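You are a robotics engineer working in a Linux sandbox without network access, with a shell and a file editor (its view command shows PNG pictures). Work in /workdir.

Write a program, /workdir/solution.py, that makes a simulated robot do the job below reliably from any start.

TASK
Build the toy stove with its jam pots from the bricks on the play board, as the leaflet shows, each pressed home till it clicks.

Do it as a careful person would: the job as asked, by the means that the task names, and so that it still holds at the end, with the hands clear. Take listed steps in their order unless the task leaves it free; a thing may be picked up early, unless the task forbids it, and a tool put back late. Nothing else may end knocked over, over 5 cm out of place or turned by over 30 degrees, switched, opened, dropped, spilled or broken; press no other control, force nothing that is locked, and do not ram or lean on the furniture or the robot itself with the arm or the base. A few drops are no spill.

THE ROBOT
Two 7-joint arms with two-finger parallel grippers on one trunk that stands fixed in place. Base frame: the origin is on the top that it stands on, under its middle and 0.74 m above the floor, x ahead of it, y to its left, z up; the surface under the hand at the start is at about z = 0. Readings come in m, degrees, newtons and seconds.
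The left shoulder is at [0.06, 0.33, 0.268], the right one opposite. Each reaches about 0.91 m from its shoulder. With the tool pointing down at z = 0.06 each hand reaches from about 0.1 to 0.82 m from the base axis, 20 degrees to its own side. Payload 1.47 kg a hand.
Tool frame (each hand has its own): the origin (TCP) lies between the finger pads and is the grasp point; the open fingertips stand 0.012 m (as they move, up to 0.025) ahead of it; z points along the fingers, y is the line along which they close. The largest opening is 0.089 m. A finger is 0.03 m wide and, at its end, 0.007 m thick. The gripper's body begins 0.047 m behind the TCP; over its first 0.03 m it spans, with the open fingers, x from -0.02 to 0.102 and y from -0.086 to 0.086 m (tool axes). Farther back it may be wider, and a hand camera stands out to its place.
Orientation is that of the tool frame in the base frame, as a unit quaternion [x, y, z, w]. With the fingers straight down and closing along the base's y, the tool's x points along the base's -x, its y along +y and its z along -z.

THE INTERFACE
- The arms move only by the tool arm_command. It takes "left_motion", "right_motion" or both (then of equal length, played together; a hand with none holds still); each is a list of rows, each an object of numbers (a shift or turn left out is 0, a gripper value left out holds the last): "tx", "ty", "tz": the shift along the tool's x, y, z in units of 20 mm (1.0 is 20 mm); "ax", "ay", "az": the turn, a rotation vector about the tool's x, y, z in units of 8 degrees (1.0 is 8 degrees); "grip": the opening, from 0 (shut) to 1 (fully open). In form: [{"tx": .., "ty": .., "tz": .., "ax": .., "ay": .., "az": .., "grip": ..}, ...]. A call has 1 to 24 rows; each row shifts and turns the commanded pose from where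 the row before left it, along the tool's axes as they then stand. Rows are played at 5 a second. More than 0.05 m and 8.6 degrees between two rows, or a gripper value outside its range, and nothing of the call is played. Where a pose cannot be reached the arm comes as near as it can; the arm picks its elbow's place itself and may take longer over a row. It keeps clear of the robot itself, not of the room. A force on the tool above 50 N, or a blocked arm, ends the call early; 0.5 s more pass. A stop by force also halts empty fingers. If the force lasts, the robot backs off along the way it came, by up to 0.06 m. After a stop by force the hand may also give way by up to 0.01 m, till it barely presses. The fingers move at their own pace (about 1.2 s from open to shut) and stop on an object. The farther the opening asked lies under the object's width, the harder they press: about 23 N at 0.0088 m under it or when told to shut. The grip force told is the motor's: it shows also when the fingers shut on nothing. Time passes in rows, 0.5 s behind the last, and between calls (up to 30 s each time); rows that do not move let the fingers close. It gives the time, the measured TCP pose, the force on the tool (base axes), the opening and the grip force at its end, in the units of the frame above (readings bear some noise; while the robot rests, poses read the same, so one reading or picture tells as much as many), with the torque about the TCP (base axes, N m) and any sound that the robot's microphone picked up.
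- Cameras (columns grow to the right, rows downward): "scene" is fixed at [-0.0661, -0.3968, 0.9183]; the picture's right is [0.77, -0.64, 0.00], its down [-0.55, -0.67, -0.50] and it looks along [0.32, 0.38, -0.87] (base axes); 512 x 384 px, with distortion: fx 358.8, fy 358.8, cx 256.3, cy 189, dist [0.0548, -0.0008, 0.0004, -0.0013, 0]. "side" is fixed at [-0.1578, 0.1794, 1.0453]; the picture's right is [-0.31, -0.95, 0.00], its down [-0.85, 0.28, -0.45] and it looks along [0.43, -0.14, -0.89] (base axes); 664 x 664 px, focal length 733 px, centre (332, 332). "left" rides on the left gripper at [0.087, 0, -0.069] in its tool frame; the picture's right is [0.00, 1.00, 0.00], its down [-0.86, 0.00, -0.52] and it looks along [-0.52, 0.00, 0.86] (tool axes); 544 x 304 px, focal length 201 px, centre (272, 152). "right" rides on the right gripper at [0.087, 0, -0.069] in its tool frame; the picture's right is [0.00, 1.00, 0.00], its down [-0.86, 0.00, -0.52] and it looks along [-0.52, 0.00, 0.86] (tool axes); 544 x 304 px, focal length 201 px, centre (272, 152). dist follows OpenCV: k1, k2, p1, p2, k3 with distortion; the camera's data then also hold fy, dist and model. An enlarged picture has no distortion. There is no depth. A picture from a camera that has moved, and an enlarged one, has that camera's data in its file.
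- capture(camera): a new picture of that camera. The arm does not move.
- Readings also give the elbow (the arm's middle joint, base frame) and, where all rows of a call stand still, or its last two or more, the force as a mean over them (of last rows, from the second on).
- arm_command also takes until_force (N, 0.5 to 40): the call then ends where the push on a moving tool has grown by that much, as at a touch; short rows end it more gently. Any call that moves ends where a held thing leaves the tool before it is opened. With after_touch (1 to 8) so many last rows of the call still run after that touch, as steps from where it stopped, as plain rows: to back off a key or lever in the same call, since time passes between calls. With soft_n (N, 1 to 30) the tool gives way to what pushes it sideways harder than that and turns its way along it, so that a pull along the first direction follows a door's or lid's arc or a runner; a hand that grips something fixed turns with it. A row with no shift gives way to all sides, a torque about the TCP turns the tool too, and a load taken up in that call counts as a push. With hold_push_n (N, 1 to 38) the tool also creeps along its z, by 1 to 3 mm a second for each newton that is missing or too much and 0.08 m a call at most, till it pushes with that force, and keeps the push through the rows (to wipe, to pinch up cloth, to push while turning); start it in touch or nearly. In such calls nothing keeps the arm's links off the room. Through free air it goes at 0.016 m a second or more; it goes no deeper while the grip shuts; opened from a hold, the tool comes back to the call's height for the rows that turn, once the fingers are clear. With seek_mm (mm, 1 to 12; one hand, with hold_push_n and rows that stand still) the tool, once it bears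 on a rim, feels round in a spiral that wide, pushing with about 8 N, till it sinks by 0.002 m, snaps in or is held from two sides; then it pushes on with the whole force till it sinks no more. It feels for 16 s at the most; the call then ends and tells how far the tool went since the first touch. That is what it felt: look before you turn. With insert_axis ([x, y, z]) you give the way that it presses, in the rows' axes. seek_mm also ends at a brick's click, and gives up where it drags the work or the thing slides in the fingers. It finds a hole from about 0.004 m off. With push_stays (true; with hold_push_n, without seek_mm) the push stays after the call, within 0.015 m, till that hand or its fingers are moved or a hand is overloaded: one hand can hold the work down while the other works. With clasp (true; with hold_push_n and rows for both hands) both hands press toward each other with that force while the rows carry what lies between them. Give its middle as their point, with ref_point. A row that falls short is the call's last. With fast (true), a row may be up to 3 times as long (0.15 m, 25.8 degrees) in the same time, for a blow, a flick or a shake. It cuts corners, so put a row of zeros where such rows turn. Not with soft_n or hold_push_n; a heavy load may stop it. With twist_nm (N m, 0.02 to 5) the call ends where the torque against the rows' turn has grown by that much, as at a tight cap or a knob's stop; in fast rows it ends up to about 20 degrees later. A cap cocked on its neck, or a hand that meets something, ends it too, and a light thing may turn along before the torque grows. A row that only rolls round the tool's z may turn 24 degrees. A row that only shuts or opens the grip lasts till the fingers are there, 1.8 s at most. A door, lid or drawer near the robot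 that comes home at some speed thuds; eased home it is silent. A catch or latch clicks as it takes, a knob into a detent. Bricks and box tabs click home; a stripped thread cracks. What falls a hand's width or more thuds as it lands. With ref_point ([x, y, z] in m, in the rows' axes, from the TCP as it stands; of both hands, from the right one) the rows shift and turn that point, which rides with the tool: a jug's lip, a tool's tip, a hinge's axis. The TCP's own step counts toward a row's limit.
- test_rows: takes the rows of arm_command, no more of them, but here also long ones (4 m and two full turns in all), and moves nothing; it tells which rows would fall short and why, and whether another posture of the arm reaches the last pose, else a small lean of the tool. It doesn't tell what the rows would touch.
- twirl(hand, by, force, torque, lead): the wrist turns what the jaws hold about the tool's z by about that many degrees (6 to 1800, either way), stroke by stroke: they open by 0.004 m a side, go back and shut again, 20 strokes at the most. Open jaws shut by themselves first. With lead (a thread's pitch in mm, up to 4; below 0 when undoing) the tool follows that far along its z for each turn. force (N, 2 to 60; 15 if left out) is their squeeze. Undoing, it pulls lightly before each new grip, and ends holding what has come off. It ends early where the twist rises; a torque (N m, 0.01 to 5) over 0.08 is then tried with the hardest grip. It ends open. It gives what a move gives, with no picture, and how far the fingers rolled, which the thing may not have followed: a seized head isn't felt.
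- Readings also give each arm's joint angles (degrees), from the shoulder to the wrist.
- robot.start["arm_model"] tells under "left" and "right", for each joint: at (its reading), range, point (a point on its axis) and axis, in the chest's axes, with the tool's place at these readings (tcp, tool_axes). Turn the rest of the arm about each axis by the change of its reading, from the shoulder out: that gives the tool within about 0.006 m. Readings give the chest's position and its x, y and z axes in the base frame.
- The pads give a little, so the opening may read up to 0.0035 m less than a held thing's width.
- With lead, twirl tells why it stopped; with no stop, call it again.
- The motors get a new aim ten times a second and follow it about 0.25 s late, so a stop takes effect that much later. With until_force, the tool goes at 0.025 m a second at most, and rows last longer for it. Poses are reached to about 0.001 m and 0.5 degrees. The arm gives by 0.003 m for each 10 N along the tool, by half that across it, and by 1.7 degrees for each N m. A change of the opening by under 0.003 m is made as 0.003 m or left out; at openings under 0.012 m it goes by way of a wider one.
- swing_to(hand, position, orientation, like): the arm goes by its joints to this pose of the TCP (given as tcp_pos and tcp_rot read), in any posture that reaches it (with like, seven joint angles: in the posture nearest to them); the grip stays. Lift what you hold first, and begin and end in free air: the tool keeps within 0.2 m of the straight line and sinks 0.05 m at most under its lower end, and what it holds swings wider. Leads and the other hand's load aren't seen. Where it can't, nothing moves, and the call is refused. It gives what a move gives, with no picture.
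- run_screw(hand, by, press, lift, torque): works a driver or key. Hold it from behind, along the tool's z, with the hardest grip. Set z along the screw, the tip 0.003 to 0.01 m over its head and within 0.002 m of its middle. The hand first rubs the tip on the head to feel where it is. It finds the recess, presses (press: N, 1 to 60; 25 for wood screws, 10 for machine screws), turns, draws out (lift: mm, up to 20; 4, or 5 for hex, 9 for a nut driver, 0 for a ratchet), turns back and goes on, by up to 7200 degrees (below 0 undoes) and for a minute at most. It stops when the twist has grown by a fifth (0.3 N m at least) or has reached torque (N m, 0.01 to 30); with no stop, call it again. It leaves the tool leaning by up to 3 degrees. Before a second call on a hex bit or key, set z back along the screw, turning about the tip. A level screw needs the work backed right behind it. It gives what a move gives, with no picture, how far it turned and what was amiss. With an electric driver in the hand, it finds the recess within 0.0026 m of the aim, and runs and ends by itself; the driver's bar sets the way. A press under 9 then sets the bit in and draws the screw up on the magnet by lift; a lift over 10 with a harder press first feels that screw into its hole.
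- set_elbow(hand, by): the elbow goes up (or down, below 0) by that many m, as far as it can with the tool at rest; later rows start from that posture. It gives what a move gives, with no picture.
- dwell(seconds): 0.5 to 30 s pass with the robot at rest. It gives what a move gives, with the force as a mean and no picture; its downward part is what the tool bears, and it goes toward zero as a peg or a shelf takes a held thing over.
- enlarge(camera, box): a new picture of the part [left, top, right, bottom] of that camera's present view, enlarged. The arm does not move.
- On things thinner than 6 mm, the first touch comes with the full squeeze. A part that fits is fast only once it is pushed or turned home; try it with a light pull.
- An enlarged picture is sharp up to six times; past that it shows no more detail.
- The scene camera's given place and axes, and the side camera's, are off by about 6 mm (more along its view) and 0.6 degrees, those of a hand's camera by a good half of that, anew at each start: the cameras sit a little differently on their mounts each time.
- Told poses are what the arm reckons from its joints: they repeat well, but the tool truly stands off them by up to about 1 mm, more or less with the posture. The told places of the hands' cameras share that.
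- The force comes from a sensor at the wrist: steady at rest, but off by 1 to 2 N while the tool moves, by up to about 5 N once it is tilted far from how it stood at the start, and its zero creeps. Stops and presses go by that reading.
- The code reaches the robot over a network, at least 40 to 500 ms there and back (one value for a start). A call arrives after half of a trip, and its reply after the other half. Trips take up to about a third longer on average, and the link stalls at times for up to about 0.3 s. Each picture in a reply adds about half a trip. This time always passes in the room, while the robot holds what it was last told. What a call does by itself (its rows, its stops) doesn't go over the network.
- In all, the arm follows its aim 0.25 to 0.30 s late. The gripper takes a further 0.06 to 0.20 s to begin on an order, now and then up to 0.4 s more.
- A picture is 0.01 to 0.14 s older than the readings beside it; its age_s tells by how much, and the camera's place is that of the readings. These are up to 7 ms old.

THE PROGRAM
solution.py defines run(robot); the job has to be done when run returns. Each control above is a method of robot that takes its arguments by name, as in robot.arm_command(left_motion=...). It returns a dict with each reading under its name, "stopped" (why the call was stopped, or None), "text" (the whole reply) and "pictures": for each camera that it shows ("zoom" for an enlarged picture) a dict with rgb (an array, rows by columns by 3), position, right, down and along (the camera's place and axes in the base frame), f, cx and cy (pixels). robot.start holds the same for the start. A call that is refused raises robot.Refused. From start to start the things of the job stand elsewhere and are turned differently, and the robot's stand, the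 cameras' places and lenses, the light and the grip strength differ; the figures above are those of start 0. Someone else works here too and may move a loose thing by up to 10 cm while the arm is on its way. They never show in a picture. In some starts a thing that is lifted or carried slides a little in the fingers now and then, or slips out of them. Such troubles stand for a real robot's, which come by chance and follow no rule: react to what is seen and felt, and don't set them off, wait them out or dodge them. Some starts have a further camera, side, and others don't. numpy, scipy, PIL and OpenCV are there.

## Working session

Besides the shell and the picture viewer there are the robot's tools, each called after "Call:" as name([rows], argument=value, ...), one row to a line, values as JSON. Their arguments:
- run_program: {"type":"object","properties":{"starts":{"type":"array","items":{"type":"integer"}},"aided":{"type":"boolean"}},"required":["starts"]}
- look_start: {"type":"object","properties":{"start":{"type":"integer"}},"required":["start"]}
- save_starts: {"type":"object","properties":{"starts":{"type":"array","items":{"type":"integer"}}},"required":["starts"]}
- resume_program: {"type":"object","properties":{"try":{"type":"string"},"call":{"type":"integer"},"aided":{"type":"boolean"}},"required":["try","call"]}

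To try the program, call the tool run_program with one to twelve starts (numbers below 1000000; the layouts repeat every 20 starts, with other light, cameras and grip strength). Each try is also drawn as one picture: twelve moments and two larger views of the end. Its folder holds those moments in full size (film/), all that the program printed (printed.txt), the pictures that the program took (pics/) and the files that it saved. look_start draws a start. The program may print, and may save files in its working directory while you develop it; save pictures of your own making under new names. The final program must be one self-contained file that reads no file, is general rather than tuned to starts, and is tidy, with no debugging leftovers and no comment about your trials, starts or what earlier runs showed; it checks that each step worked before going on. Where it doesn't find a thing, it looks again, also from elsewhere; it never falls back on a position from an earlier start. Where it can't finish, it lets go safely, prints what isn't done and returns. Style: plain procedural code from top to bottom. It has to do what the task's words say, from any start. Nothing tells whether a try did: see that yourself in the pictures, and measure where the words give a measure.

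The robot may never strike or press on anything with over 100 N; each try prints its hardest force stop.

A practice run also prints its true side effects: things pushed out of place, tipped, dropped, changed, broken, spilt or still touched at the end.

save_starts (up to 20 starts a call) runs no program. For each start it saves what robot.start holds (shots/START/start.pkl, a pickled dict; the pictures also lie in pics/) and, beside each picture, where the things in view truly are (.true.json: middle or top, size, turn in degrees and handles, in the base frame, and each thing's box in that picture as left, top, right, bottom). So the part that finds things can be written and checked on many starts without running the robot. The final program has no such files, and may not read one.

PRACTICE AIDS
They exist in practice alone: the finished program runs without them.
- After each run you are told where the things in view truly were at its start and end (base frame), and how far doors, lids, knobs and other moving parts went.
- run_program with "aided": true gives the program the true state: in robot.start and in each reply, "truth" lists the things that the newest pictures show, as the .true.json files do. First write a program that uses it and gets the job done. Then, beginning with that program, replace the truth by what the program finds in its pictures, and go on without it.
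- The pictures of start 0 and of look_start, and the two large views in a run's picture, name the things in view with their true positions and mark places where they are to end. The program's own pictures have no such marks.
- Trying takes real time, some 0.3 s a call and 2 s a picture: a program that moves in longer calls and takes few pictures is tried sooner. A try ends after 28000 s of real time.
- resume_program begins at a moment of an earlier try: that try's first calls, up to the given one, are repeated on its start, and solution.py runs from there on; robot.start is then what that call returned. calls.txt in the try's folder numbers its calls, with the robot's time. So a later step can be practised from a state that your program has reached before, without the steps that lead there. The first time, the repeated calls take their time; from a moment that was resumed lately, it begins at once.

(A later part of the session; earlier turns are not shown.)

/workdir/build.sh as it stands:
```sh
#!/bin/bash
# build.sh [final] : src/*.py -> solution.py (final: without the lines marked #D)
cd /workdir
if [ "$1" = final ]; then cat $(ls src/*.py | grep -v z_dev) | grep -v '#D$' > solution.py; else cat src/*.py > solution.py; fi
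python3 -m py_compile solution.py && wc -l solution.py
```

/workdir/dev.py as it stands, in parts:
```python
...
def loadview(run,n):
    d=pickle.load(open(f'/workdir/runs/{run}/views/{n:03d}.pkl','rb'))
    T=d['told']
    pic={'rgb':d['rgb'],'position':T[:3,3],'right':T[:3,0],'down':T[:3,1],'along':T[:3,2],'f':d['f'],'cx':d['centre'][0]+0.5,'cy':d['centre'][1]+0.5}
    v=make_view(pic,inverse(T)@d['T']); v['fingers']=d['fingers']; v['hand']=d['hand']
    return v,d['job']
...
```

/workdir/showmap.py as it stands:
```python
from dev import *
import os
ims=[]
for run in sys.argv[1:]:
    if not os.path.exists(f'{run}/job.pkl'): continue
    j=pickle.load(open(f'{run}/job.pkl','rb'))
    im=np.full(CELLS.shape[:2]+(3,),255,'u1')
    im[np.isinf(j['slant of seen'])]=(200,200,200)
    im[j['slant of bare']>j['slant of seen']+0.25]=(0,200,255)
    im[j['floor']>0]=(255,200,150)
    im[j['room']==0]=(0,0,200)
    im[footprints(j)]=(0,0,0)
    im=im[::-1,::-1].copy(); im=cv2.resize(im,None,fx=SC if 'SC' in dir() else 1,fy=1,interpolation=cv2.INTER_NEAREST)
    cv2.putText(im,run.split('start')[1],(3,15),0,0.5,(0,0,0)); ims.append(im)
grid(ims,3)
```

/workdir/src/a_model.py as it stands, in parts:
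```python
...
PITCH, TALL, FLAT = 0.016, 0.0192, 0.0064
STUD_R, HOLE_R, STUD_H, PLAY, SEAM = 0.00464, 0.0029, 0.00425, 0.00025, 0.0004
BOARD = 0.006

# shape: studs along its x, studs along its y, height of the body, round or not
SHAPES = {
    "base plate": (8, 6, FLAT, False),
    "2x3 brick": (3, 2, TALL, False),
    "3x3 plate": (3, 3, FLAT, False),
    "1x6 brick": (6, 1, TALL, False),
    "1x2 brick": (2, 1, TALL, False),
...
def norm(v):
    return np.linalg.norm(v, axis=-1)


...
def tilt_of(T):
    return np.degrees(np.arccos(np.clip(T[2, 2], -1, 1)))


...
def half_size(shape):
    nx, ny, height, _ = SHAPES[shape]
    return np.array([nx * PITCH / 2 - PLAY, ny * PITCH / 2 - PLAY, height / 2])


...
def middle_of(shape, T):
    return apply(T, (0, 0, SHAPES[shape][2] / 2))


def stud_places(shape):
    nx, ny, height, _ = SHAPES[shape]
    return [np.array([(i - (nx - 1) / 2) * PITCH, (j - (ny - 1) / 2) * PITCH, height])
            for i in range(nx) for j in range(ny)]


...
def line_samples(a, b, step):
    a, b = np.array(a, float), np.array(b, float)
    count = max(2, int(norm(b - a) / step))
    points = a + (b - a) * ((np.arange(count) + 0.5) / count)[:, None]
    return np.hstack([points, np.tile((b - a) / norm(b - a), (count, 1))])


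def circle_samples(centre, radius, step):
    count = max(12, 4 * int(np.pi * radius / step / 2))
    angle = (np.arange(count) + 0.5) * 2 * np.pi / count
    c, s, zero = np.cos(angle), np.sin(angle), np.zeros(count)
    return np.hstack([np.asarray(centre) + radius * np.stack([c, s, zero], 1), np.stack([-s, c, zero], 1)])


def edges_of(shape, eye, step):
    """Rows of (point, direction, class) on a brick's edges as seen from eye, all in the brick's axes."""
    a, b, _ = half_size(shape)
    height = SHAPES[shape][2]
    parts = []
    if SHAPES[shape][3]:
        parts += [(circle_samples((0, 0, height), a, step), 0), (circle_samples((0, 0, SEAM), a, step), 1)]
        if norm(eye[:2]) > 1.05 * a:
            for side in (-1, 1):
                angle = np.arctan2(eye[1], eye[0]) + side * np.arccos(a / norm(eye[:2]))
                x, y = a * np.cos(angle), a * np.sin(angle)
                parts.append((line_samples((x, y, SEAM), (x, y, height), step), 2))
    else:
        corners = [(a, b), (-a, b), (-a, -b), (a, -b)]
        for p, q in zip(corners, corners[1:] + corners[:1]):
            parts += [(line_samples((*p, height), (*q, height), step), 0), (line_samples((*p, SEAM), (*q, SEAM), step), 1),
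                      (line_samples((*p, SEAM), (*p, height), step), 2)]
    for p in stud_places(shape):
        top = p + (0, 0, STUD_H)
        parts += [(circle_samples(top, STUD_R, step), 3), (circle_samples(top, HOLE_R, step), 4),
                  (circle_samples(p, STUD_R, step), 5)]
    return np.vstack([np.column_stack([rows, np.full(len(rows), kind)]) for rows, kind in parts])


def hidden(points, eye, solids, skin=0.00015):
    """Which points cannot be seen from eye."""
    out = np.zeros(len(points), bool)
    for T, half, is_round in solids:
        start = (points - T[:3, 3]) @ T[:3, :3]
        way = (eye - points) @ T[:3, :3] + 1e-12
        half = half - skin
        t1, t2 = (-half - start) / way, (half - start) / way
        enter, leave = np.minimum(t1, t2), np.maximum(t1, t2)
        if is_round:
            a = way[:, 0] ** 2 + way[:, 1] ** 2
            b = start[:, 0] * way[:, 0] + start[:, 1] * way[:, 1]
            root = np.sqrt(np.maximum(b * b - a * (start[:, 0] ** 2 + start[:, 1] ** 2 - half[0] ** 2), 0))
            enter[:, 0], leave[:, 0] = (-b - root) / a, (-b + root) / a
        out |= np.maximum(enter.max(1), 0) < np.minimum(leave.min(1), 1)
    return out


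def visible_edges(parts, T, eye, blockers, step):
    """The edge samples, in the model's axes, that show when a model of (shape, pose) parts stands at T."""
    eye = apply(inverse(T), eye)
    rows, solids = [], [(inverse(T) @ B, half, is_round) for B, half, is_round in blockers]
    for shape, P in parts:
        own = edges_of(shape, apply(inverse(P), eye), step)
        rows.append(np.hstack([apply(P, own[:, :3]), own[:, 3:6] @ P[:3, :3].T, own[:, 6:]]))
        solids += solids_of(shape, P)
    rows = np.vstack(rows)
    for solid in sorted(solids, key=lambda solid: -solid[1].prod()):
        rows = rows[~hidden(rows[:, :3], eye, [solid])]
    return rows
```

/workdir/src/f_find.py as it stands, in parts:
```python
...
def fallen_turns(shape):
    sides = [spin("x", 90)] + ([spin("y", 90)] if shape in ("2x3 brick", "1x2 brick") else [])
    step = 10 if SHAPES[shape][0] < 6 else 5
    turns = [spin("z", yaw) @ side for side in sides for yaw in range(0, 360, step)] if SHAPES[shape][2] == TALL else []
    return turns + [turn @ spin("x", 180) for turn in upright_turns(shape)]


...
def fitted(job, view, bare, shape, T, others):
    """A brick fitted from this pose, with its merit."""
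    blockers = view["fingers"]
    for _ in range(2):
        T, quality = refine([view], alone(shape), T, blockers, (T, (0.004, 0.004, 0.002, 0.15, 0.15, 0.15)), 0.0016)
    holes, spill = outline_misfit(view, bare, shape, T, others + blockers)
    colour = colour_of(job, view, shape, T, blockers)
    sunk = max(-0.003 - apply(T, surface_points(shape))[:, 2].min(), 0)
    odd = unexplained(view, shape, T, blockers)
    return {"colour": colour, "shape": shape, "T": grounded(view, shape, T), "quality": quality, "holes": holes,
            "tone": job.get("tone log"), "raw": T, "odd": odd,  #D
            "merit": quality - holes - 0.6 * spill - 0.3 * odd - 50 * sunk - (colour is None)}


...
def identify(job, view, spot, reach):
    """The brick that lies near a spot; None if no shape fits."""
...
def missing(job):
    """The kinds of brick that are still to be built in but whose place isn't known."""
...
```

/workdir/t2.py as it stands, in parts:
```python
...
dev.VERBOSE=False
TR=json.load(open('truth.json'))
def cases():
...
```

View /workdir/v/a.png

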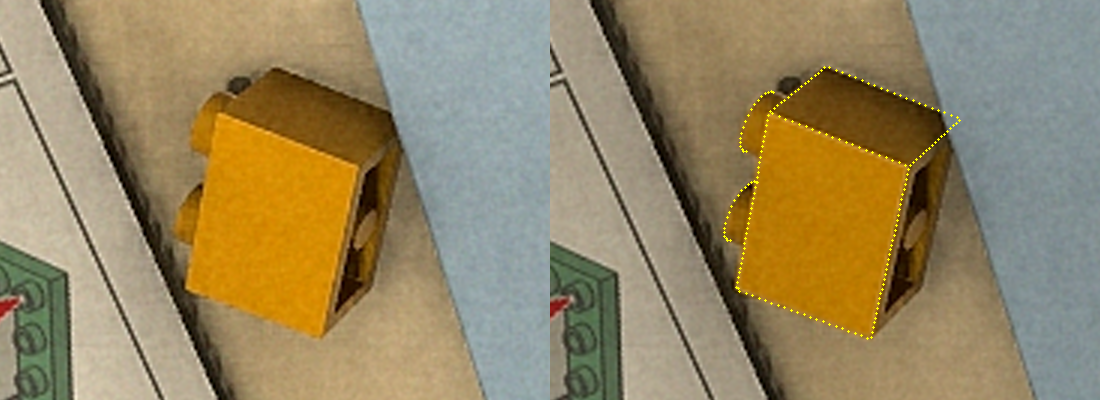

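```bash
cd /workdir && python3 - <<'E'
s=open('/workdir/src/a_model.py').read()
old=s[s.index('def edges_of'):s.index('def hidden')]
s=s.replace(old,'''def edges_of(shape, eye, step):
    """Rows of (point, direction) on a brick's edges as seen from eye, all in the brick's axes."""
    a, b, _ = half_size(shape)
    nx, ny, height, is_round = SHAPES[shape]
    foot = SEAM if eye[2] > 0 else 0

    def corners(inset, z):
        return [(x * (a - inset), y * (b - inset), z) for x, y in ((1, 1), (-1, 1), (-1, -1), (1, -1))]

    def ring(inset, z):
        if is_round:
            return [circle_samples((0, 0, z), a - inset, step)]
        return [line_samples(p, q, step) for p, q in zip(corners(inset, z), np.roll(corners(inset, z), 1, 0))]

    rows, uprights = ring(0, height) + ring(0, foot), corners(0, foot)
    if is_round:
        angles = np.arctan2(eye[1], eye[0]) + np.array([-1, 1]) * np.arccos(min(a / norm(eye[:2]), 1))
        uprights = [(a * np.cos(angle), a * np.sin(angle), foot) for angle in angles if norm(eye[:2]) > 1.05 * a]
    rows += [line_samples(p, (*p[:2], height), step) for p in uprights]
    for p in stud_places(shape):
        top = p + (0, 0, STUD_H)
        rows += [circle_samples(top, STUD_R, step), circle_samples(top, HOLE_R, step), circle_samples(p, STUD_R, step)]
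    if eye[2] < 0:
        rows += ring(WALL, 0)
        for i, j in product(range(nx - 1), range(max(ny - 1, 1))):
            centre = ((i + 1 - nx / 2) * PITCH, (j + 1 - ny / 2) * PITCH * (ny > 1), 0)
            rows += [circle_samples(centre, radius, step) for radius in (TUBE_R if ny > 1 else PIN_R)]
    return np.vstack(rows)


''')
s=s.replace("own[:, 3:6] @ P[:3, :3].T, own[:, 6:]]","own[:, 3:] @ P[:3, :3].T]")
s=s.replace("BOARD = 0.006\n","WALL, TUBE_R, PIN_R = 0.0024, (0.0048, 0.0065), (0.003,)\nBOARD = 0.006\n")
open('/workdir/src/a_model.py','w').write(s)
s=open('/workdir/src/f_find.py').read()
s=s.replace("0.3 * odd","0.4 * odd")
open('/workdir/src/f_find.py','w').write(s)
E
python3 - <<E
from dev import *
v,j=loadview('009_start8',13)
J=pickle.load(open('runs/010_start0/job.pkl','rb')); J.update(j)
b=identify(J,v,np.array([0.516,0.111,0.014]),0.02)
E
./build.sh
```

```text
  identify [516. 111.  14.] | 1x2 brick m0.51 q0.66 h0.00 o0.12 t90 | small round brick m0.12 q0.41 h0.00 o0.35 t94 | 1x2 brick m0.04 q0.32 h0.00 o0.40 t4
1683 solution.py
```

Call:
run_program(starts=[3,6,7,8,9,11,12,13,14,15,16,19], aided=true)

```text
start 3: the program ran to its end; ended at 141 s after 79 calls; force stops 0; side effects: none; picture: runs/011_start3/film.png
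truly, at the start (base frame, m): green base plate middle [0.278, 0.159, 0.011], turned -88.0 degrees; black two-by-three brick middle [0.201, 0.369, 0.018], turned 167.0 degrees; white two-by-three brick middle [0.269, 0.53, 0.012], turned 111.0 degrees; white two-by-three brick middle [0.246, 0.259, 0.018], turned 4.0 degrees; orange two-by-three brick middle [0.385, 0.074, 0.018], turned -51.0 degrees; white two-by-three brick middle [0.429, 0.161, 0.018], turned 72.0 degrees; white two-by-three brick middle [0.371, 0.538, 0.012], turned 15.0 degrees; dark grey three-by-three building plate middle [0.449, -0.213, 0.005], turned 163.0 degrees; dark grey three-by-three building plate middle [0.223, -0.022, 0.011], turned -129.0 degrees; white one-by-six brick middle [0.095, 0.008, 0.012], turned 55.0 degrees; purple round brick middle [0.219, -0.171, 0.018], turned 175.0 degrees; blue round brick middle [0.449, 0.497, 0.018], turned 105.0 degrees; red round plate middle [0.278, -0.186, 0.01], turned 180.0 degrees; blue round brick middle [0.08, 0.419, 0.012], turned 107.0 degrees; yellow one-by-two brick middle [0.364, 0.381, 0.018], turned 30.0 degrees; black round plate middle [0.068, -0.113, 0.005], turned 72.0 degrees
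truly, at the end (base frame, m): green base plate middle [0.278, 0.159, 0.011], turned -88.0 degrees; black two-by-three brick middle [0.201, 0.369, 0.018], turned 167.0 degrees; white two-by-three brick middle [0.269, 0.53, 0.012], turned 111.0 degrees; white two-by-three brick middle [0.246, 0.259, 0.018], turned 4.0 degrees; orange two-by-three brick middle [0.385, 0.074, 0.018], turned -51.0 degrees; white two-by-three brick middle [0.429, 0.161, 0.018], turned 72.0 degrees; white two-by-three brick middle [0.371, 0.538, 0.012], turned 15.0 degrees; dark grey three-by-three building plate middle [0.449, -0.213, 0.005], turned 163.0 degrees; dark grey three-by-three building plate middle [0.223, -0.022, 0.011], turned -129.0 degrees; white one-by-six brick middle [0.095, 0.008, 0.012], turned 55.0 degrees; purple round brick middle [0.219, -0.171, 0.018], turned 175.0 degrees; blue round brick middle [0.449, 0.497, 0.018], turned 105.0 degrees; red round plate middle [0.278, -0.186, 0.01], turned 180.0 degrees; yellow one-by-two brick middle [0.364, 0.381, 0.018], turned 30.0 degrees; black round plate middle [0.068, -0.113, 0.005], turned 72.0 degrees; red round brick middle [0.496, 0.472, 0.018], turned 39.0 degrees

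start 6: the program ran to its end; ended at 122 s after 80 calls; force stops 0; side effects: none; picture: runs/011_start6/film.png
truly, at the start (base frame, m): green base plate middle [0.278, 0.159, 0.011], turned -88.0 degrees; black two-by-three brick middle [0.076, 0.467, 0.012], turned -101.0 degrees; white two-by-three brick middle [0.376, 0.278, 0.018], turned 146.0 degrees; white two-by-three brick middle [0.215, 0.311, 0.018], turned -7.0 degrees; orange two-by-three brick middle [0.472, -0.001, 0.018], turned -11.0 degrees; white two-by-three brick middle [0.414, 0.392, 0.018], turned -22.0 degrees; white two-by-three brick middle [0.636, 0.48, 0.012], turned -148.0 degrees; dark grey three-by-three building plate middle [0.473, 0.113, 0.011], turned 23.0 degrees; dark grey three-by-three building plate middle [0.229, -0.04, 0.011], turned 111.0 degrees; white one-by-six brick middle [0.096, -0.086, 0.012], turned 166.0 degrees; purple round brick middle [0.265, -0.241, 0.012], turned 158.0 degrees; blue round brick middle [0.469, 0.275, 0.018], turned -152.0 degrees; red round plate middle [0.176, 0.074, 0.005], turned -1.0 degrees; blue round brick middle [0.292, 0.553, 0.012], turned -88.0 degrees; yellow one-by-two brick middle [0.097, 0.528, 0.012], turned -34.0 degrees; black round plate middle [0.3, -0.023, 0.011], turned 100.0 degrees
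truly, at the end (base frame, m): green base plate middle [0.278, 0.159, 0.011], turned -88.0 degrees; black two-by-three brick middle [0.076, 0.467, 0.012], turned -101.0 degrees; white two-by-three brick middle [0.376, 0.278, 0.018], turned 146.0 degrees; white two-by-three brick middle [0.215, 0.311, 0.018], turned -7.0 degrees; orange two-by-three brick middle [0.472, -0.001, 0.018], turned -11.0 degrees; white two-by-three brick middle [0.414, 0.392, 0.018], turned -22.0 degrees; white two-by-three brick middle [0.636, 0.48, 0.012], turned -148.0 degrees; dark grey three-by-three building plate middle [0.473, 0.113, 0.011], turned 23.0 degrees; dark grey three-by-three building plate middle [0.229, -0.04, 0.011], turned 111.0 degrees; white one-by-six brick middle [0.096, -0.086, 0.012], turned 166.0 degrees; purple round brick middle [0.265, -0.241, 0.012], turned 158.0 degrees; blue round brick middle [0.469, 0.275, 0.018], turned -152.0 degrees; red round plate middle [0.176, 0.074, 0.005], turned -1.0 degrees; blue round brick middle [0.292, 0.553, 0.012], turned -88.0 degrees; yellow one-by-two brick middle [0.097, 0.528, 0.012], turned -34.0 degrees; black round plate middle [0.3, -0.023, 0.011], turned 100.0 degrees

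start 7: the program ran to its end; ended at 169 s after 82 calls; force stops 1, the hardest at 54 N; side effects: none; picture: runs/011_start7/film.png
truly, at the start (base frame, m): green base plate middle [0.278, 0.259, 0.011], turned -88.0 degrees; black two-by-three brick middle [0.263, 0.653, 0.012], turned -160.0 degrees; white two-by-three brick middle [0.238, 0.493, 0.018], turned -64.0 degrees; white two-by-three brick middle [0.365, 0.39, 0.018], turned -100.0 degrees; orange two-by-three brick middle [0.512, 0.357, 0.016], turned -150.0 degrees; white two-by-three brick middle [0.438, 0.542, 0.018], turned -34.0 degrees; white two-by-three brick middle [0.554, 0.61, 0.012], turned 116.0 degrees; dark grey three-by-three building plate middle [0.455, 0.115, 0.011], turned 81.0 degrees; dark grey three-by-three building plate middle [0.302, 0.137, 0.011], turned -174.0 degrees; white one-by-six brick middle [0.1, 0.153, 0.012], turned 148.0 degrees; purple round brick middle [0.26, 0.058, 0.018], turned -88.0 degrees; blue round brick middle [0.29, 0.569, 0.018], turned 158.0 degrees; red round plate middle [0.08, 0.046, 0.005], turned 1.0 degrees; blue round brick middle [0.417, 0.716, 0.012], turned 0.0 degrees; yellow one-by-two brick middle [0.167, 0.484, 0.012], turned 127.0 degrees; black round plate middle [0.1, -0.047, 0.005], turned 20.0 degrees
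truly, at the end (base frame, m): green base plate middle [0.278, 0.259, 0.011], turned -88.0 degrees; black two-by-three brick middle [0.263, 0.653, 0.012], turned -160.0 degrees; white two-by-three brick middle [0.238, 0.493, 0.018], turned -64.0 degrees; white two-by-three brick middle [0.365, 0.39, 0.018], turned -100.0 degrees; orange two-by-three brick middle [0.512, 0.357, 0.016], turned -150.0 degrees; white two-by-three brick middle [0.438, 0.542, 0.018], turned -34.0 degrees; white two-by-three brick middle [0.554, 0.61, 0.012], turned 116.0 degrees; dark grey three-by-three building plate middle [0.455, 0.115, 0.011], turned 81.0 degrees; dark grey three-by-three building plate middle [0.302, 0.137, 0.011], turned -174.0 degrees; white one-by-six brick middle [0.1, 0.153, 0.012], turned 148.0 degrees; purple round brick middle [0.26, 0.058, 0.018], turned -88.0 degrees; blue round brick middle [0.29, 0.569, 0.018], turned 158.0 degrees; red round plate middle [0.08, 0.046, 0.005], turned 1.0 degrees; blue round brick middle [0.417, 0.716, 0.012], turned 0.0 degrees; yellow one-by-two brick middle [0.167, 0.484, 0.012], turned 127.0 degrees; black round plate middle [0.1, -0.047, 0.005], turned 20.0 degrees

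start 8: the program ran to its end; ended at 148 s after 82 calls; force stops 0; side effects: none; picture: runs/011_start8/film.png
truly, at the start (base frame, m): green base plate middle [0.278, 0.009, 0.011], turned -88.0 degrees; black two-by-three brick middle [0.252, 0.157, 0.018], turned -146.0 degrees; white two-by-three brick middle [0.427, -0.11, 0.018], turned -130.0 degrees; white two-by-three brick middle [0.326, 0.468, 0.012], turned 101.0 degrees; orange two-by-three brick middle [0.434, 0.143, 0.018], turned 36.0 degrees; white two-by-three brick middle [0.328, 0.37, 0.015], turned -118.0 degrees; white two-by-three brick middle [0.448, 0.214, 0.018], turned 177.0 degrees; dark grey three-by-three building plate middle [0.438, -0.21, 0.011], turned 51.0 degrees; dark grey three-by-three building plate middle [0.293, -0.204, 0.011], turned -31.0 degrees; white one-by-six brick middle [0.208, -0.114, 0.018], turned -149.0 degrees; purple round brick middle [0.248, -0.394, 0.012], turned 120.0 degrees; blue round brick middle [0.019, 0.231, 0.012], turned 137.0 degrees; red round plate middle [0.337, -0.378, 0.005], turned 94.0 degrees; blue round brick middle [0.123, 0.174, 0.012], turned -149.0 degrees; yellow one-by-two brick middle [0.518, 0.112, 0.008], turned 63.0 degrees; black round plate middle [0.103, -0.208, 0.005], turned 16.0 degrees
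truly, at the end (base frame, m): green base plate middle [0.278, 0.009, 0.011], turned -88.0 degrees; black two-by-three brick middle [0.252, 0.157, 0.018], turned -146.0 degrees; white two-by-three brick middle [0.427, -0.11, 0.018], turned -130.0 degrees; white two-by-three brick middle [0.326, 0.468, 0.012], turned 101.0 degrees; orange two-by-three brick middle [0.434, 0.143, 0.018], turned 36.0 degrees; white two-by-three brick middle [0.328, 0.37, 0.015], turned -118.0 degrees; white two-by-three brick middle [0.448, 0.214, 0.018], turned 177.0 degrees; dark grey three-by-three building plate middle [0.438, -0.21, 0.011], turned 51.0 degrees; dark grey three-by-three building plate middle [0.293, -0.204, 0.011], turned -31.0 degrees; white one-by-six brick middle [0.208, -0.114, 0.018], turned -149.0 degrees; purple round brick middle [0.248, -0.394, 0.012], turned 120.0 degrees; blue round brick middle [0.019, 0.231, 0.012], turned 137.0 degrees; red round plate middle [0.337, -0.378, 0.005], turned 94.0 degrees; blue round brick middle [0.123, 0.174, 0.012], turned -149.0 degrees; yellow one-by-two brick middle [0.518, 0.112, 0.008], turned 63.0 degrees; black round plate middle [0.103, -0.208, 0.005], turned 16.0 degrees

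start 9: the program ran to its end; ended at 116 s after 78 calls; force stops 0; side effects: none; picture: runs/011_start9/film.png
truly, at the start (base frame, m): green base plate middle [0.281, -0.06, 0.011], turned -88.0 degrees; black two-by-three brick middle [0.368, 0.076, 0.018], turned -82.0 degrees; white two-by-three brick middle [0.136, 0.155, 0.012], turned -22.0 degrees; white two-by-three brick middle [0.305, 0.252, 0.018], turned -158.0 degrees; orange two-by-three brick middle [0.453, -0.261, 0.018], turned 7.0 degrees; white two-by-three brick middle [0.441, 0.253, 0.018], turned 4.0 degrees; white two-by-three brick middle [0.492, 0.038, 0.018], turned -27.0 degrees; dark grey three-by-three building plate middle [0.407, -0.327, 0.011], turned -137.0 degrees; dark grey three-by-three building plate middle [0.052, -0.154, 0.005], turned -81.0 degrees; white one-by-six brick middle [0.163, -0.107, 0.015], turned 2.0 degrees; purple round brick middle [0.235, -0.375, 0.018], turned -55.0 degrees; blue round brick middle [0.423, -0.122, 0.018], turned -142.0 degrees; red round plate middle [0.303, -0.171, 0.011], turned -148.0 degrees; blue round brick middle [0.433, 0.367, 0.012], turned -94.0 degrees; yellow one-by-two brick middle [0.161, -0.037, 0.012], turned -10.0 degrees; black round plate middle [0.329, -0.439, 0.005], turned -94.0 degrees
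truly, at the end (base frame, m): green base plate middle [0.281, -0.06, 0.011], turned -88.0 degrees; black two-by-three brick middle [0.368, 0.076, 0.018], turned -82.0 degrees; white two-by-three brick middle [0.136, 0.155, 0.012], turned -22.0 degrees; white two-by-three brick middle [0.305, 0.252, 0.018], turned -158.0 degrees; orange two-by-three brick middle [0.453, -0.261, 0.018], turned 7.0 degrees; white two-by-three brick middle [0.441, 0.253, 0.018], turned 4.0 degrees; white two-by-three brick middle [0.492, 0.038, 0.018], turned -27.0 degrees; dark grey three-by-three building plate middle [0.407, -0.327, 0.011], turned -137.0 degrees; dark grey three-by-three building plate middle [0.052, -0.154, 0.005], turned -81.0 degrees; white one-by-six brick middle [0.163, -0.107, 0.015], turned 2.0 degrees; purple round brick middle [0.235, -0.375, 0.018], turned -55.0 degrees; blue round brick middle [0.423, -0.122, 0.018], turned -142.0 degrees; red round plate middle [0.303, -0.171, 0.011], turned -148.0 degrees; blue round brick middle [0.433, 0.367, 0.012], turned -94.0 degrees; yellow one-by-two brick middle [0.161, -0.037, 0.012], turned -10.0 degrees; black round plate middle [0.329, -0.439, 0.005], turned -94.0 degrees

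start 11: the program ran to its end; ended at 116 s after 80 calls; force stops 0; side effects: none; picture: runs/011_start11/film.png
truly, at the start (base frame, m): green base plate middle [0.228, 0.209, 0.011], turned -88.0 degrees; black two-by-three brick middle [0.224, 0.615, 0.012], turned -169.0 degrees; white two-by-three brick middle [0.463, 0.49, 0.015], turned 101.0 degrees; white two-by-three brick middle [0.239, 0.35, 0.018], turned -101.0 degrees; orange two-by-three brick middle [0.399, 0.252, 0.018], turned 75.0 degrees; white two-by-three brick middle [0.393, 0.143, 0.018], turned -121.0 degrees; white two-by-three brick middle [0.458, 0.412, 0.016], turned 176.0 degrees; dark grey three-by-three building plate middle [0.407, -0.064, 0.011], turned -145.0 degrees; dark grey three-by-three building plate middle [0.079, 0.131, 0.005], turned -87.0 degrees; white one-by-six brick middle [0.253, 0.063, 0.018], turned 75.0 degrees; purple round brick middle [0.111, -0.087, 0.012], turned -111.0 degrees; blue round brick middle [0.312, 0.479, 0.018], turned -39.0 degrees; red round plate middle [0.192, -0.122, 0.011], turned -23.0 degrees; blue round brick middle [0.34, 0.558, 0.015], turned 7.0 degrees; yellow one-by-two brick middle [0.17, 0.406, 0.018], turned -167.0 degrees; black round plate middle [0.158, -0.011, 0.011], turned 169.0 degrees
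truly, at the end (base frame, m): green base plate middle [0.228, 0.209, 0.011], turned -88.0 degrees; black two-by-three brick middle [0.224, 0.615, 0.012], turned -169.0 degrees; white two-by-three brick middle [0.463, 0.49, 0.015], turned 101.0 degrees; white two-by-three brick middle [0.239, 0.35, 0.018], turned -101.0 degrees; orange two-by-three brick middle [0.399, 0.252, 0.018], turned 75.0 degrees; white two-by-three brick middle [0.393, 0.143, 0.018], turned -121.0 degrees; white two-by-three brick middle [0.458, 0.412, 0.016], turned 176.0 degrees; dark grey three-by-three building plate middle [0.407, -0.064, 0.011], turned -145.0 degrees; dark grey three-by-three building plate middle [0.079, 0.131, 0.005], turned -87.0 degrees; white one-by-six brick middle [0.253, 0.063, 0.018], turned 75.0 degrees; purple round brick middle [0.111, -0.087, 0.012], turned -111.0 degrees; blue round brick middle [0.312, 0.479, 0.018], turned -39.0 degrees; red round plate middle [0.192, -0.122, 0.011], turned -23.0 degrees; blue round brick middle [0.34, 0.558, 0.015], turned 7.0 degrees; yellow one-by-two brick middle [0.17, 0.406, 0.018], turned -167.0 degrees; black round plate middle [0.158, -0.011, 0.011], turned 169.0 degrees

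start 12: the program ran to its end; ended at 161 s after 81 calls; force stops 0; side effects: none; picture: runs/011_start12/film.png
truly, at the start (base frame, m): green base plate middle [0.278, 0.059, 0.011], turned -88.0 degrees; black two-by-three brick middle [0.505, 0.18, 0.017], turned -91.0 degrees; white two-by-three brick middle [0.223, 0.173, 0.018], turned 123.0 degrees; white two-by-three brick middle [0.421, 0.376, 0.018], turned 114.0 degrees; orange two-by-three brick middle [0.353, -0.344, 0.012], turned 166.0 degrees; white two-by-three brick middle [0.487, 0.31, 0.018], turned 87.0 degrees; white two-by-three brick middle [0.598, 0.333, 0.012], turned -119.0 degrees; dark grey three-by-three building plate middle [0.371, 0.122, 0.011], turned -164.0 degrees; dark grey three-by-three building plate middle [0.335, -0.072, 0.011], turned -152.0 degrees; white one-by-six brick middle [0.198, -0.265, 0.017], turned 3.0 degrees; purple round brick middle [0.143, -0.113, 0.012], turned -61.0 degrees; blue round brick middle [0.493, 0.014, 0.018], turned -58.0 degrees; red round plate middle [0.21, -0.108, 0.011], turned -75.0 degrees; blue round brick middle [0.273, 0.49, 0.012], turned 86.0 degrees; yellow one-by-two brick middle [0.205, 0.476, 0.012], turned 22.0 degrees; black round plate middle [0.078, -0.14, 0.005], turned 8.0 degrees
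truly, at the end (base frame, m): green base plate middle [0.278, 0.059, 0.011], turned -88.0 degrees; black two-by-three brick middle [0.505, 0.18, 0.017], turned -91.0 degrees; white two-by-three brick middle [0.223, 0.173, 0.018], turned 123.0 degrees; white two-by-three brick middle [0.421, 0.376, 0.018], turned 114.0 degrees; orange two-by-three brick middle [0.353, -0.344, 0.012], turned 166.0 degrees; white two-by-three brick middle [0.487, 0.31, 0.018], turned 87.0 degrees; white two-by-three brick middle [0.598, 0.333, 0.012], turned -119.0 degrees; dark grey three-by-three building plate middle [0.371, 0.122, 0.011], turned -164.0 degrees; dark grey three-by-three building plate middle [0.335, -0.072, 0.011], turned -152.0 degrees; white one-by-six brick middle [0.198, -0.265, 0.017], turned 3.0 degrees; purple round brick middle [0.143, -0.113, 0.012], turned -61.0 degrees; blue round brick middle [0.493, 0.014, 0.018], turned -58.0 degrees; red round plate middle [0.21, -0.108, 0.011], turned -75.0 degrees; blue round brick middle [0.273, 0.49, 0.012], turned 86.0 degrees; yellow one-by-two brick middle [0.205, 0.476, 0.012], turned 22.0 degrees; black round plate middle [0.078, -0.14, 0.005], turned 8.0 degrees

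start 13: the program ran to its end; ended at 146 s after 102 calls; force stops 0; side effects: none; picture: runs/011_start13/film.png
truly, at the start (base frame, m): green base plate middle [0.278, 0.259, 0.011], turned -88.0 degrees; black two-by-three brick middle [0.13, 0.429, 0.012], turned 87.0 degrees; white two-by-three brick middle [0.313, 0.67, 0.012], turned -101.0 degrees; white two-by-three brick middle [0.131, 0.639, 0.012], turned -157.0 degrees; orange two-by-three brick middle [0.481, 0.19, 0.018], turned 62.0 degrees; white two-by-three brick middle [0.155, 0.556, 0.012], turned -126.0 degrees; white two-by-three brick middle [0.521, 0.445, 0.015], turned -72.0 degrees; dark grey three-by-three building plate middle [0.427, 0.274, 0.011], turned -77.0 degrees; dark grey three-by-three building plate middle [0.305, 0.062, 0.011], turned 142.0 degrees; white one-by-six brick middle [0.185, 0.064, 0.016], turned 126.0 degrees; purple round brick middle [0.137, 0.161, 0.012], turned 110.0 degrees; blue round brick middle [0.225, 0.482, 0.018], turned -117.0 degrees; red round plate middle [0.159, -0.053, 0.005], turned 144.0 degrees; blue round brick middle [0.398, 0.659, 0.012], turned -92.0 degrees; yellow one-by-two brick middle [0.36, 0.404, 0.018], turned -28.0 degrees; black round plate middle [0.234, -0.152, 0.005], turned -113.0 degrees
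truly, at the end (base frame, m): green base plate middle [0.278, 0.259, 0.011], turned -88.0 degrees; black two-by-three brick middle [0.13, 0.429, 0.012], turned 87.0 degrees; white two-by-three brick middle [0.313, 0.67, 0.012], turned -101.0 degrees; white two-by-three brick middle [0.131, 0.639, 0.012], turned -157.0 degrees; orange two-by-three brick middle [0.481, 0.19, 0.018], turned 62.0 degrees; white two-by-three brick middle [0.155, 0.556, 0.012], turned -126.0 degrees; white two-by-three brick middle [0.521, 0.445, 0.015], turned -72.0 degrees; dark grey three-by-three building plate middle [0.427, 0.274, 0.011], turned -77.0 degrees; dark grey three-by-three building plate middle [0.305, 0.062, 0.011], turned 142.0 degrees; white one-by-six brick middle [0.185, 0.064, 0.016], turned 126.0 degrees; purple round brick middle [0.137, 0.161, 0.012], turned 110.0 degrees; blue round brick middle [0.225, 0.482, 0.018], turned -117.0 degrees; red round plate middle [0.159, -0.053, 0.005], turned 144.0 degrees; blue round brick middle [0.398, 0.659, 0.012], turned -92.0 degrees; yellow one-by-two brick middle [0.36, 0.404, 0.018], turned -28.0 degrees; black round plate middle [0.234, -0.152, 0.005], turned -113.0 degrees

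start 14: the program ran to its end; ended at 303 s after 117 calls; force stops 0; side effects: none; picture: runs/011_start14/film.png
truly, at the start (base frame, m): green base plate middle [0.228, 0.109, 0.011], turned -88.0 degrees; black two-by-three brick middle [0.466, 0.122, 0.015], turned -176.0 degrees; white two-by-three brick middle [0.434, 0.344, 0.018], turned 177.0 degrees; white two-by-three brick middle [0.24, 0.235, 0.018], turned -10.0 degrees; orange two-by-three brick middle [0.467, 0.023, 0.015], turned 4.0 degrees; white two-by-three brick middle [0.416, 0.209, 0.018], turned -4.0 degrees; white two-by-three brick middle [0.269, 0.415, 0.018], turned 36.0 degrees; dark grey three-by-three building plate middle [0.387, -0.129, 0.011], turned 35.0 degrees; dark grey three-by-three building plate middle [0.26, -0.073, 0.011], turned 35.0 degrees; white one-by-six brick middle [0.152, -0.032, 0.018], turned -64.0 degrees; purple round brick middle [0.072, -0.125, 0.012], turned 72.0 degrees; blue round brick middle [-0.001, 0.462, 0.012], turned 144.0 degrees; red round plate middle [0.184, -0.127, 0.011], turned 177.0 degrees; blue round brick middle [0.326, 0.124, 0.018], turned -144.0 degrees; black round plate middle [0.282, -0.199, 0.011], turned 66.0 degrees; red round brick middle [0.184, 0.245, 0.018], turned -5.0 degrees
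truly, at the end (base frame, m): green base plate middle [0.228, 0.109, 0.011], turned -88.0 degrees; black two-by-three brick middle [0.466, 0.122, 0.015], turned -176.0 degrees; white two-by-three brick middle [0.434, 0.344, 0.018], turned 177.0 degrees; white two-by-three brick middle [0.24, 0.235, 0.018], turned -10.0 degrees; orange two-by-three brick middle [0.467, 0.023, 0.015], turned 4.0 degrees; white two-by-three brick middle [0.416, 0.209, 0.018], turned -4.0 degrees; white two-by-three brick middle [0.269, 0.415, 0.018], turned 36.0 degrees; dark grey three-by-three building plate middle [0.387, -0.129, 0.011], turned 35.0 degrees; dark grey three-by-three building plate middle [0.26, -0.073, 0.011], turned 35.0 degrees; white one-by-six brick middle [0.152, -0.032, 0.018], turned -64.0 degrees; purple round brick middle [0.072, -0.125, 0.012], turned 72.0 degrees; blue round brick middle [-0.001, 0.462, 0.012], turned 144.0 degrees; red round plate middle [0.184, -0.127, 0.011], turned 177.0 degrees; blue round brick middle [0.326, 0.124, 0.018], turned -144.0 degrees; black round plate middle [0.282, -0.199, 0.011], turned 66.0 degrees; red round brick middle [0.184, 0.245, 0.018], turned -5.0 degrees

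start 15: the program ran to its end; ended at 136 s after 81 calls; force stops 0; side effects: none; picture: runs/011_start15/film.png
truly, at the start (base frame, m): green base plate middle [0.278, 0.159, 0.011], turned -88.0 degrees; black two-by-three brick middle [0.039, 0.42, 0.012], turned -89.0 degrees; white two-by-three brick middle [0.509, 0.165, 0.016], turned 73.0 degrees; white two-by-three brick middle [0.321, 0.478, 0.018], turned -116.0 degrees; orange two-by-three brick middle [0.322, 0.264, 0.018], turned 90.0 degrees; white two-by-three brick middle [0.465, 0.24, 0.018], turned 160.0 degrees; white two-by-three brick middle [0.413, 0.408, 0.018], turned -36.0 degrees; dark grey three-by-three building plate middle [0.461, -0.069, 0.011], turned -1.0 degrees; dark grey three-by-three building plate middle [0.272, -0.051, 0.011], turned -48.0 degrees; white one-by-six brick middle [0.13, 0.107, 0.012], turned 63.0 degrees; purple round brick middle [0.09, 0.018, 0.012], turned 93.0 degrees; blue round brick middle [0.391, 0.154, 0.018], turned 169.0 degrees; red round plate middle [0.222, -0.124, 0.011], turned 69.0 degrees; blue round brick middle [0.373, 0.312, 0.018], turned 144.0 degrees; yellow one-by-two brick middle [0.589, 0.483, 0.012], turned -52.0 degrees; black round plate middle [0.286, 0.055, 0.011], turned -119.0 degrees
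truly, at the end (base frame, m): green base plate middle [0.278, 0.159, 0.011], turned -88.0 degrees; white two-by-three brick middle [0.509, 0.165, 0.016], turned 73.0 degrees; white two-by-three brick middle [0.321, 0.478, 0.018], turned -116.0 degrees; orange two-by-three brick middle [0.322, 0.264, 0.018], turned 90.0 degrees; white two-by-three brick middle [0.465, 0.24, 0.018], turned 160.0 degrees; white two-by-three brick middle [0.413, 0.408, 0.018], turned -36.0 degrees; dark grey three-by-three building plate middle [0.461, -0.069, 0.011], turned -1.0 degrees; dark grey three-by-three building plate middle [0.272, -0.051, 0.011], turned -48.0 degrees; white one-by-six brick middle [0.13, 0.107, 0.012], turned 63.0 degrees; purple round brick middle [0.09, 0.018, 0.012], turned 93.0 degrees; blue round brick middle [0.391, 0.154, 0.018], turned 169.0 degrees; red round plate middle [0.222, -0.124, 0.011], turned 69.0 degrees; blue round brick middle [0.373, 0.312, 0.018], turned 144.0 degrees; yellow one-by-two brick middle [0.589, 0.483, 0.012], turned -52.0 degrees; black round plate middle [0.286, 0.055, 0.011], turned -119.0 degrees; red round brick middle [0.151, 0.234, 0.012], turned 90.0 degrees

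start 16: the program ran to its end; ended at 112 s after 78 calls; force stops 0; side effects: none; picture: runs/011_start16/film.png
truly, at the start (base frame, m): green base plate middle [0.278, 0.059, 0.011], turned -88.0 degrees; black two-by-three brick middle [0.146, 0.128, 0.012], turned -21.0 degrees; white two-by-three brick middle [0.442, 0.418, 0.015], turned 40.0 degrees; white two-by-three brick middle [0.245, 0.47, 0.012], turned 45.0 degrees; orange two-by-three brick middle [0.492, 0.185, 0.018], turned -123.0 degrees; white two-by-three brick middle [0.445, 0.081, 0.018], turned 177.0 degrees; white two-by-three brick middle [0.304, 0.296, 0.018], turned -58.0 degrees; dark grey three-by-three building plate middle [0.402, -0.062, 0.011], turned 75.0 degrees; dark grey three-by-three building plate middle [0.145, -0.032, 0.005], turned 119.0 degrees; white one-by-six brick middle [0.163, -0.094, 0.015], turned 179.0 degrees; purple round brick middle [0.246, -0.184, 0.018], turned 100.0 degrees; blue round brick middle [0.229, 0.231, 0.018], turned -177.0 degrees; red round plate middle [0.068, -0.22, 0.005], turned -108.0 degrees; blue round brick middle [0.626, 0.301, 0.012], turned -163.0 degrees; yellow one-by-two brick middle [0.369, 0.256, 0.018], turned -19.0 degrees; black round plate middle [0.333, -0.264, 0.011], turned -165.0 degrees
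truly, at the end (base frame, m): green base plate middle [0.278, 0.059, 0.011], turned -88.0 degrees; black two-by-three brick middle [0.146, 0.128, 0.012], turned -21.0 degrees; white two-by-three brick middle [0.442, 0.418, 0.015], turned 40.0 degrees; white two-by-three brick middle [0.245, 0.47, 0.012], turned 45.0 degrees; orange two-by-three brick middle [0.492, 0.185, 0.018], turned -123.0 degrees; white two-by-three brick middle [0.445, 0.081, 0.018], turned 177.0 degrees; white two-by-three brick middle [0.304, 0.296, 0.018], turned -58.0 degrees; dark grey three-by-three building plate middle [0.402, -0.062, 0.011], turned 75.0 degrees; dark grey three-by-three building plate middle [0.145, -0.032, 0.005], turned 119.0 degrees; white one-by-six brick middle [0.163, -0.094, 0.015], turned 179.0 degrees; purple round brick middle [0.246, -0.184, 0.018], turned 100.0 degrees; blue round brick middle [0.229, 0.231, 0.018], turned -177.0 degrees; red round plate middle [0.068, -0.22, 0.005], turned -108.0 degrees; yellow one-by-two brick middle [0.369, 0.256, 0.018], turned -19.0 degrees; black round plate middle [0.333, -0.264, 0.011], turned -165.0 degrees; red round brick middle [0.326, 0.447, 0.012], turned -29.0 degrees

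start 19: the program ran to its end; ended at 118 s after 83 calls; force stops 0; side effects: none; picture: runs/011_start19/film.png
truly, at the start (base frame, m): green base plate middle [0.278, -0.091, 0.011], turned -88.0 degrees; black two-by-three brick middle [0.314, 0.324, 0.012], turned -71.0 degrees; white two-by-three brick middle [0.511, 0.135, 0.015], turned 96.0 degrees; white two-by-three brick middle [0.55, 0.27, 0.012], turned -17.0 degrees; orange two-by-three brick middle [0.366, -0.204, 0.018], turned 39.0 degrees; white two-by-three brick middle [0.379, 0.124, 0.018], turned -75.0 degrees; white two-by-three brick middle [0.364, 0.253, 0.017], turned -11.0 degrees; dark grey three-by-three building plate middle [0.506, -0.194, 0.01], turned -68.0 degrees; dark grey three-by-three building plate middle [0.219, -0.3, 0.011], turned -166.0 degrees; white one-by-six brick middle [0.151, -0.15, 0.012], turned -135.0 degrees; purple round brick middle [0.303, -0.22, 0.018], turned -95.0 degrees; blue round brick middle [0.229, 0.354, 0.012], turned -153.0 degrees; red round plate middle [0.297, -0.481, 0.005], turned 82.0 degrees; blue round brick middle [0.155, 0.056, 0.012], turned 116.0 degrees; yellow one-by-two brick middle [0.589, 0.159, 0.012], turned 162.0 degrees; black round plate middle [0.171, -0.455, 0.005], turned -72.0 degrees
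truly, at the end (base frame, m): green base plate middle [0.278, -0.091, 0.011], turned -88.0 degrees; black two-by-three brick middle [0.314, 0.324, 0.012], turned -71.0 degrees; white two-by-three brick middle [0.511, 0.135, 0.015], turned 96.0 degrees; white two-by-three brick middle [0.55, 0.27, 0.012], turned -17.0 degrees; orange two-by-three brick middle [0.366, -0.204, 0.018], turned 39.0 degrees; white two-by-three brick middle [0.379, 0.124, 0.018], turned -75.0 degrees; white two-by-three brick middle [0.364, 0.253, 0.017], turned -11.0 degrees; dark grey three-by-three building plate middle [0.506, -0.194, 0.01], turned -68.0 degrees; dark grey three-by-three building plate middle [0.219, -0.3, 0.011], turned -166.0 degrees; white one-by-six brick middle [0.151, -0.15, 0.012], turned -135.0 degrees; purple round brick middle [0.303, -0.22, 0.018], turned -95.0 degrees; blue round brick middle [0.229, 0.354, 0.012], turned -153.0 degrees; red round plate middle [0.297, -0.481, 0.005], turned 82.0 degrees; blue round brick middle [0.155, 0.056, 0.012], turned 116.0 degrees; yellow one-by-two brick middle [0.589, 0.159, 0.012], turned 162.0 degrees; black round plate middle [0.171, -0.455, 0.005], turned -72.0 degrees
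```

```bash
cd /workdir && cat > chk.py <<'E'
from dev import *
import os
TR=json.load(open('truth.json'))
NM={'two-by-three brick':'2x3 brick','three-by-three building plate':'3x3 plate','one-by-six brick':'1x6 brick','one-by-two brick':'1x2 brick'}
for run in sys.argv[1:]:
    s=int(run.split('start')[1])%20
    if not os.path.exists(run+'/job.pkl'): print(run,'NO JOB'); continue
    j=pickle.load(open(run+'/job.pkl','rb')); out=[]; worst=0
    for t in TR[str(s)][1:]:
        w=t['name'].replace('dark ','').split(' ',1); sh=NM.get(w[1],w[1])
        if w[0]=='red' and sh=='round brick': sh='small round brick'
        c=[(norm(middle_of(b['shape'],b['T'])[:2]-t['centre'][:2]),b) for b in j['loose']]
        d,b=min(c,key=lambda x:x[0])
        if d>0.005 or b['colour']!=w[0] or b['shape']!=sh or abs(tilt_of(b['T'])-t['tilt'])>4: out.append((t['name'],t['centre'],t['tilt'],'->',round(d*1000),b['colour'],b['shape'],round(tilt_of(b['T']))))
        else: worst=max(worst,d)
    print(run[5:],len(j['loose']),'missing',missing(j),'worst %.1f'%(worst*1000),'min merit %.2f'%min(b['merit'] for b in j['loose']),*out)
E
python3 chk.py runs/011_*; grep -l Traceback runs/011_*/log.txt; grep -h "stopped\|short\|no way" runs/011_*/log.txt | cut -c1-330; grep -B3 -A3 stopped runs/011_start7/log.txt | cut -c1-300;  python3 showmap.py runs/011_*
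```

```text
011_start11 16 missing [] worst 2.8 min merit 0.60
011_start12 16 missing [] worst 2.1 min merit 0.64
011_start13 16 missing [] worst 3.2 min merit 0.72
011_start14 16 missing [] worst 2.4 min merit 0.55
011_start15 16 missing [] worst 3.8 min merit 0.65
011_start16 16 missing [] worst 3.5 min merit 0.74
011_start19 16 missing [] worst 2.2 min merit 0.65
011_start3 16 missing [] worst 2.9 min merit 0.65
011_start6 16 missing [] worst 1.1 min merit 0.75
011_start7 16 missing [] worst 1.9 min merit 0.71 ('yellow one-by-two brick', [0.167, 0.484, 0.012], 0, '->', 1, 'yellow', '1x2 brick', 5)
011_start8 17 missing [] worst 1.7 min merit 0.56
011_start9 16 missing [] worst 3.2 min merit 0.68
 113.4   no way to [ 286. -832.  250.] [180.   0. -20.]
 234.4   no way to [ -14. -572.  250.] [180.   0. -20.]
  23.3     > r 9  [305.  -93.8 248.5] yaw -134.1 lean 6.7 F [-0.6, 0.5, -0.7] w 88.7 0 [ 23 -30  15 141  15  66 -16] stops so far: 1, the hardest at 54 N stopped in row 9 (left hand): the force on the tool passed its limit at 54 N (the readings are from after the stop) (hand on the other arm); the commanded pose 
  17.4     picture 1 left zoom 1.0
  17.4     picture 2 left zoom 3.1
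  17.4   plate [278.  261.6   6.7] [  0.    0.1 -88.3] q 0.85 outline 0.000
  23.3     > r 9  [305.  -93.8 248.5] yaw -134.1 lean 6.7 F [-0.6, 0.5, -0.7] w 88.7 0 [ 23 -30  15 141  15  66 -16] stops so far: 1, the hardest at 54 N stopped in row 9 (left hand): the force on the tool passed its limit at 54 N (the readings are from after the stop) (hand on the other arm); the c
  26.3     > l 9  [296.3 278.4 177.8] yaw 53.1 lean 1.8 F [-0.3, 0.1, -0.1] w 88.7 0 [  14  -45   -1  162   -2   64 -112] stops so far: 1, the hardest at 54 N
  29.7     > l 10  [297.7 271.2 120.2] yaw 122.6 lean 0.4 F [-0.3, 0.1, -0.1] w 88.7 0 [  2 -40  14 169  11  50 -52] stops so far: 1, the hardest at 54 N
  29.7     picture 3 left zoom 1.9
```

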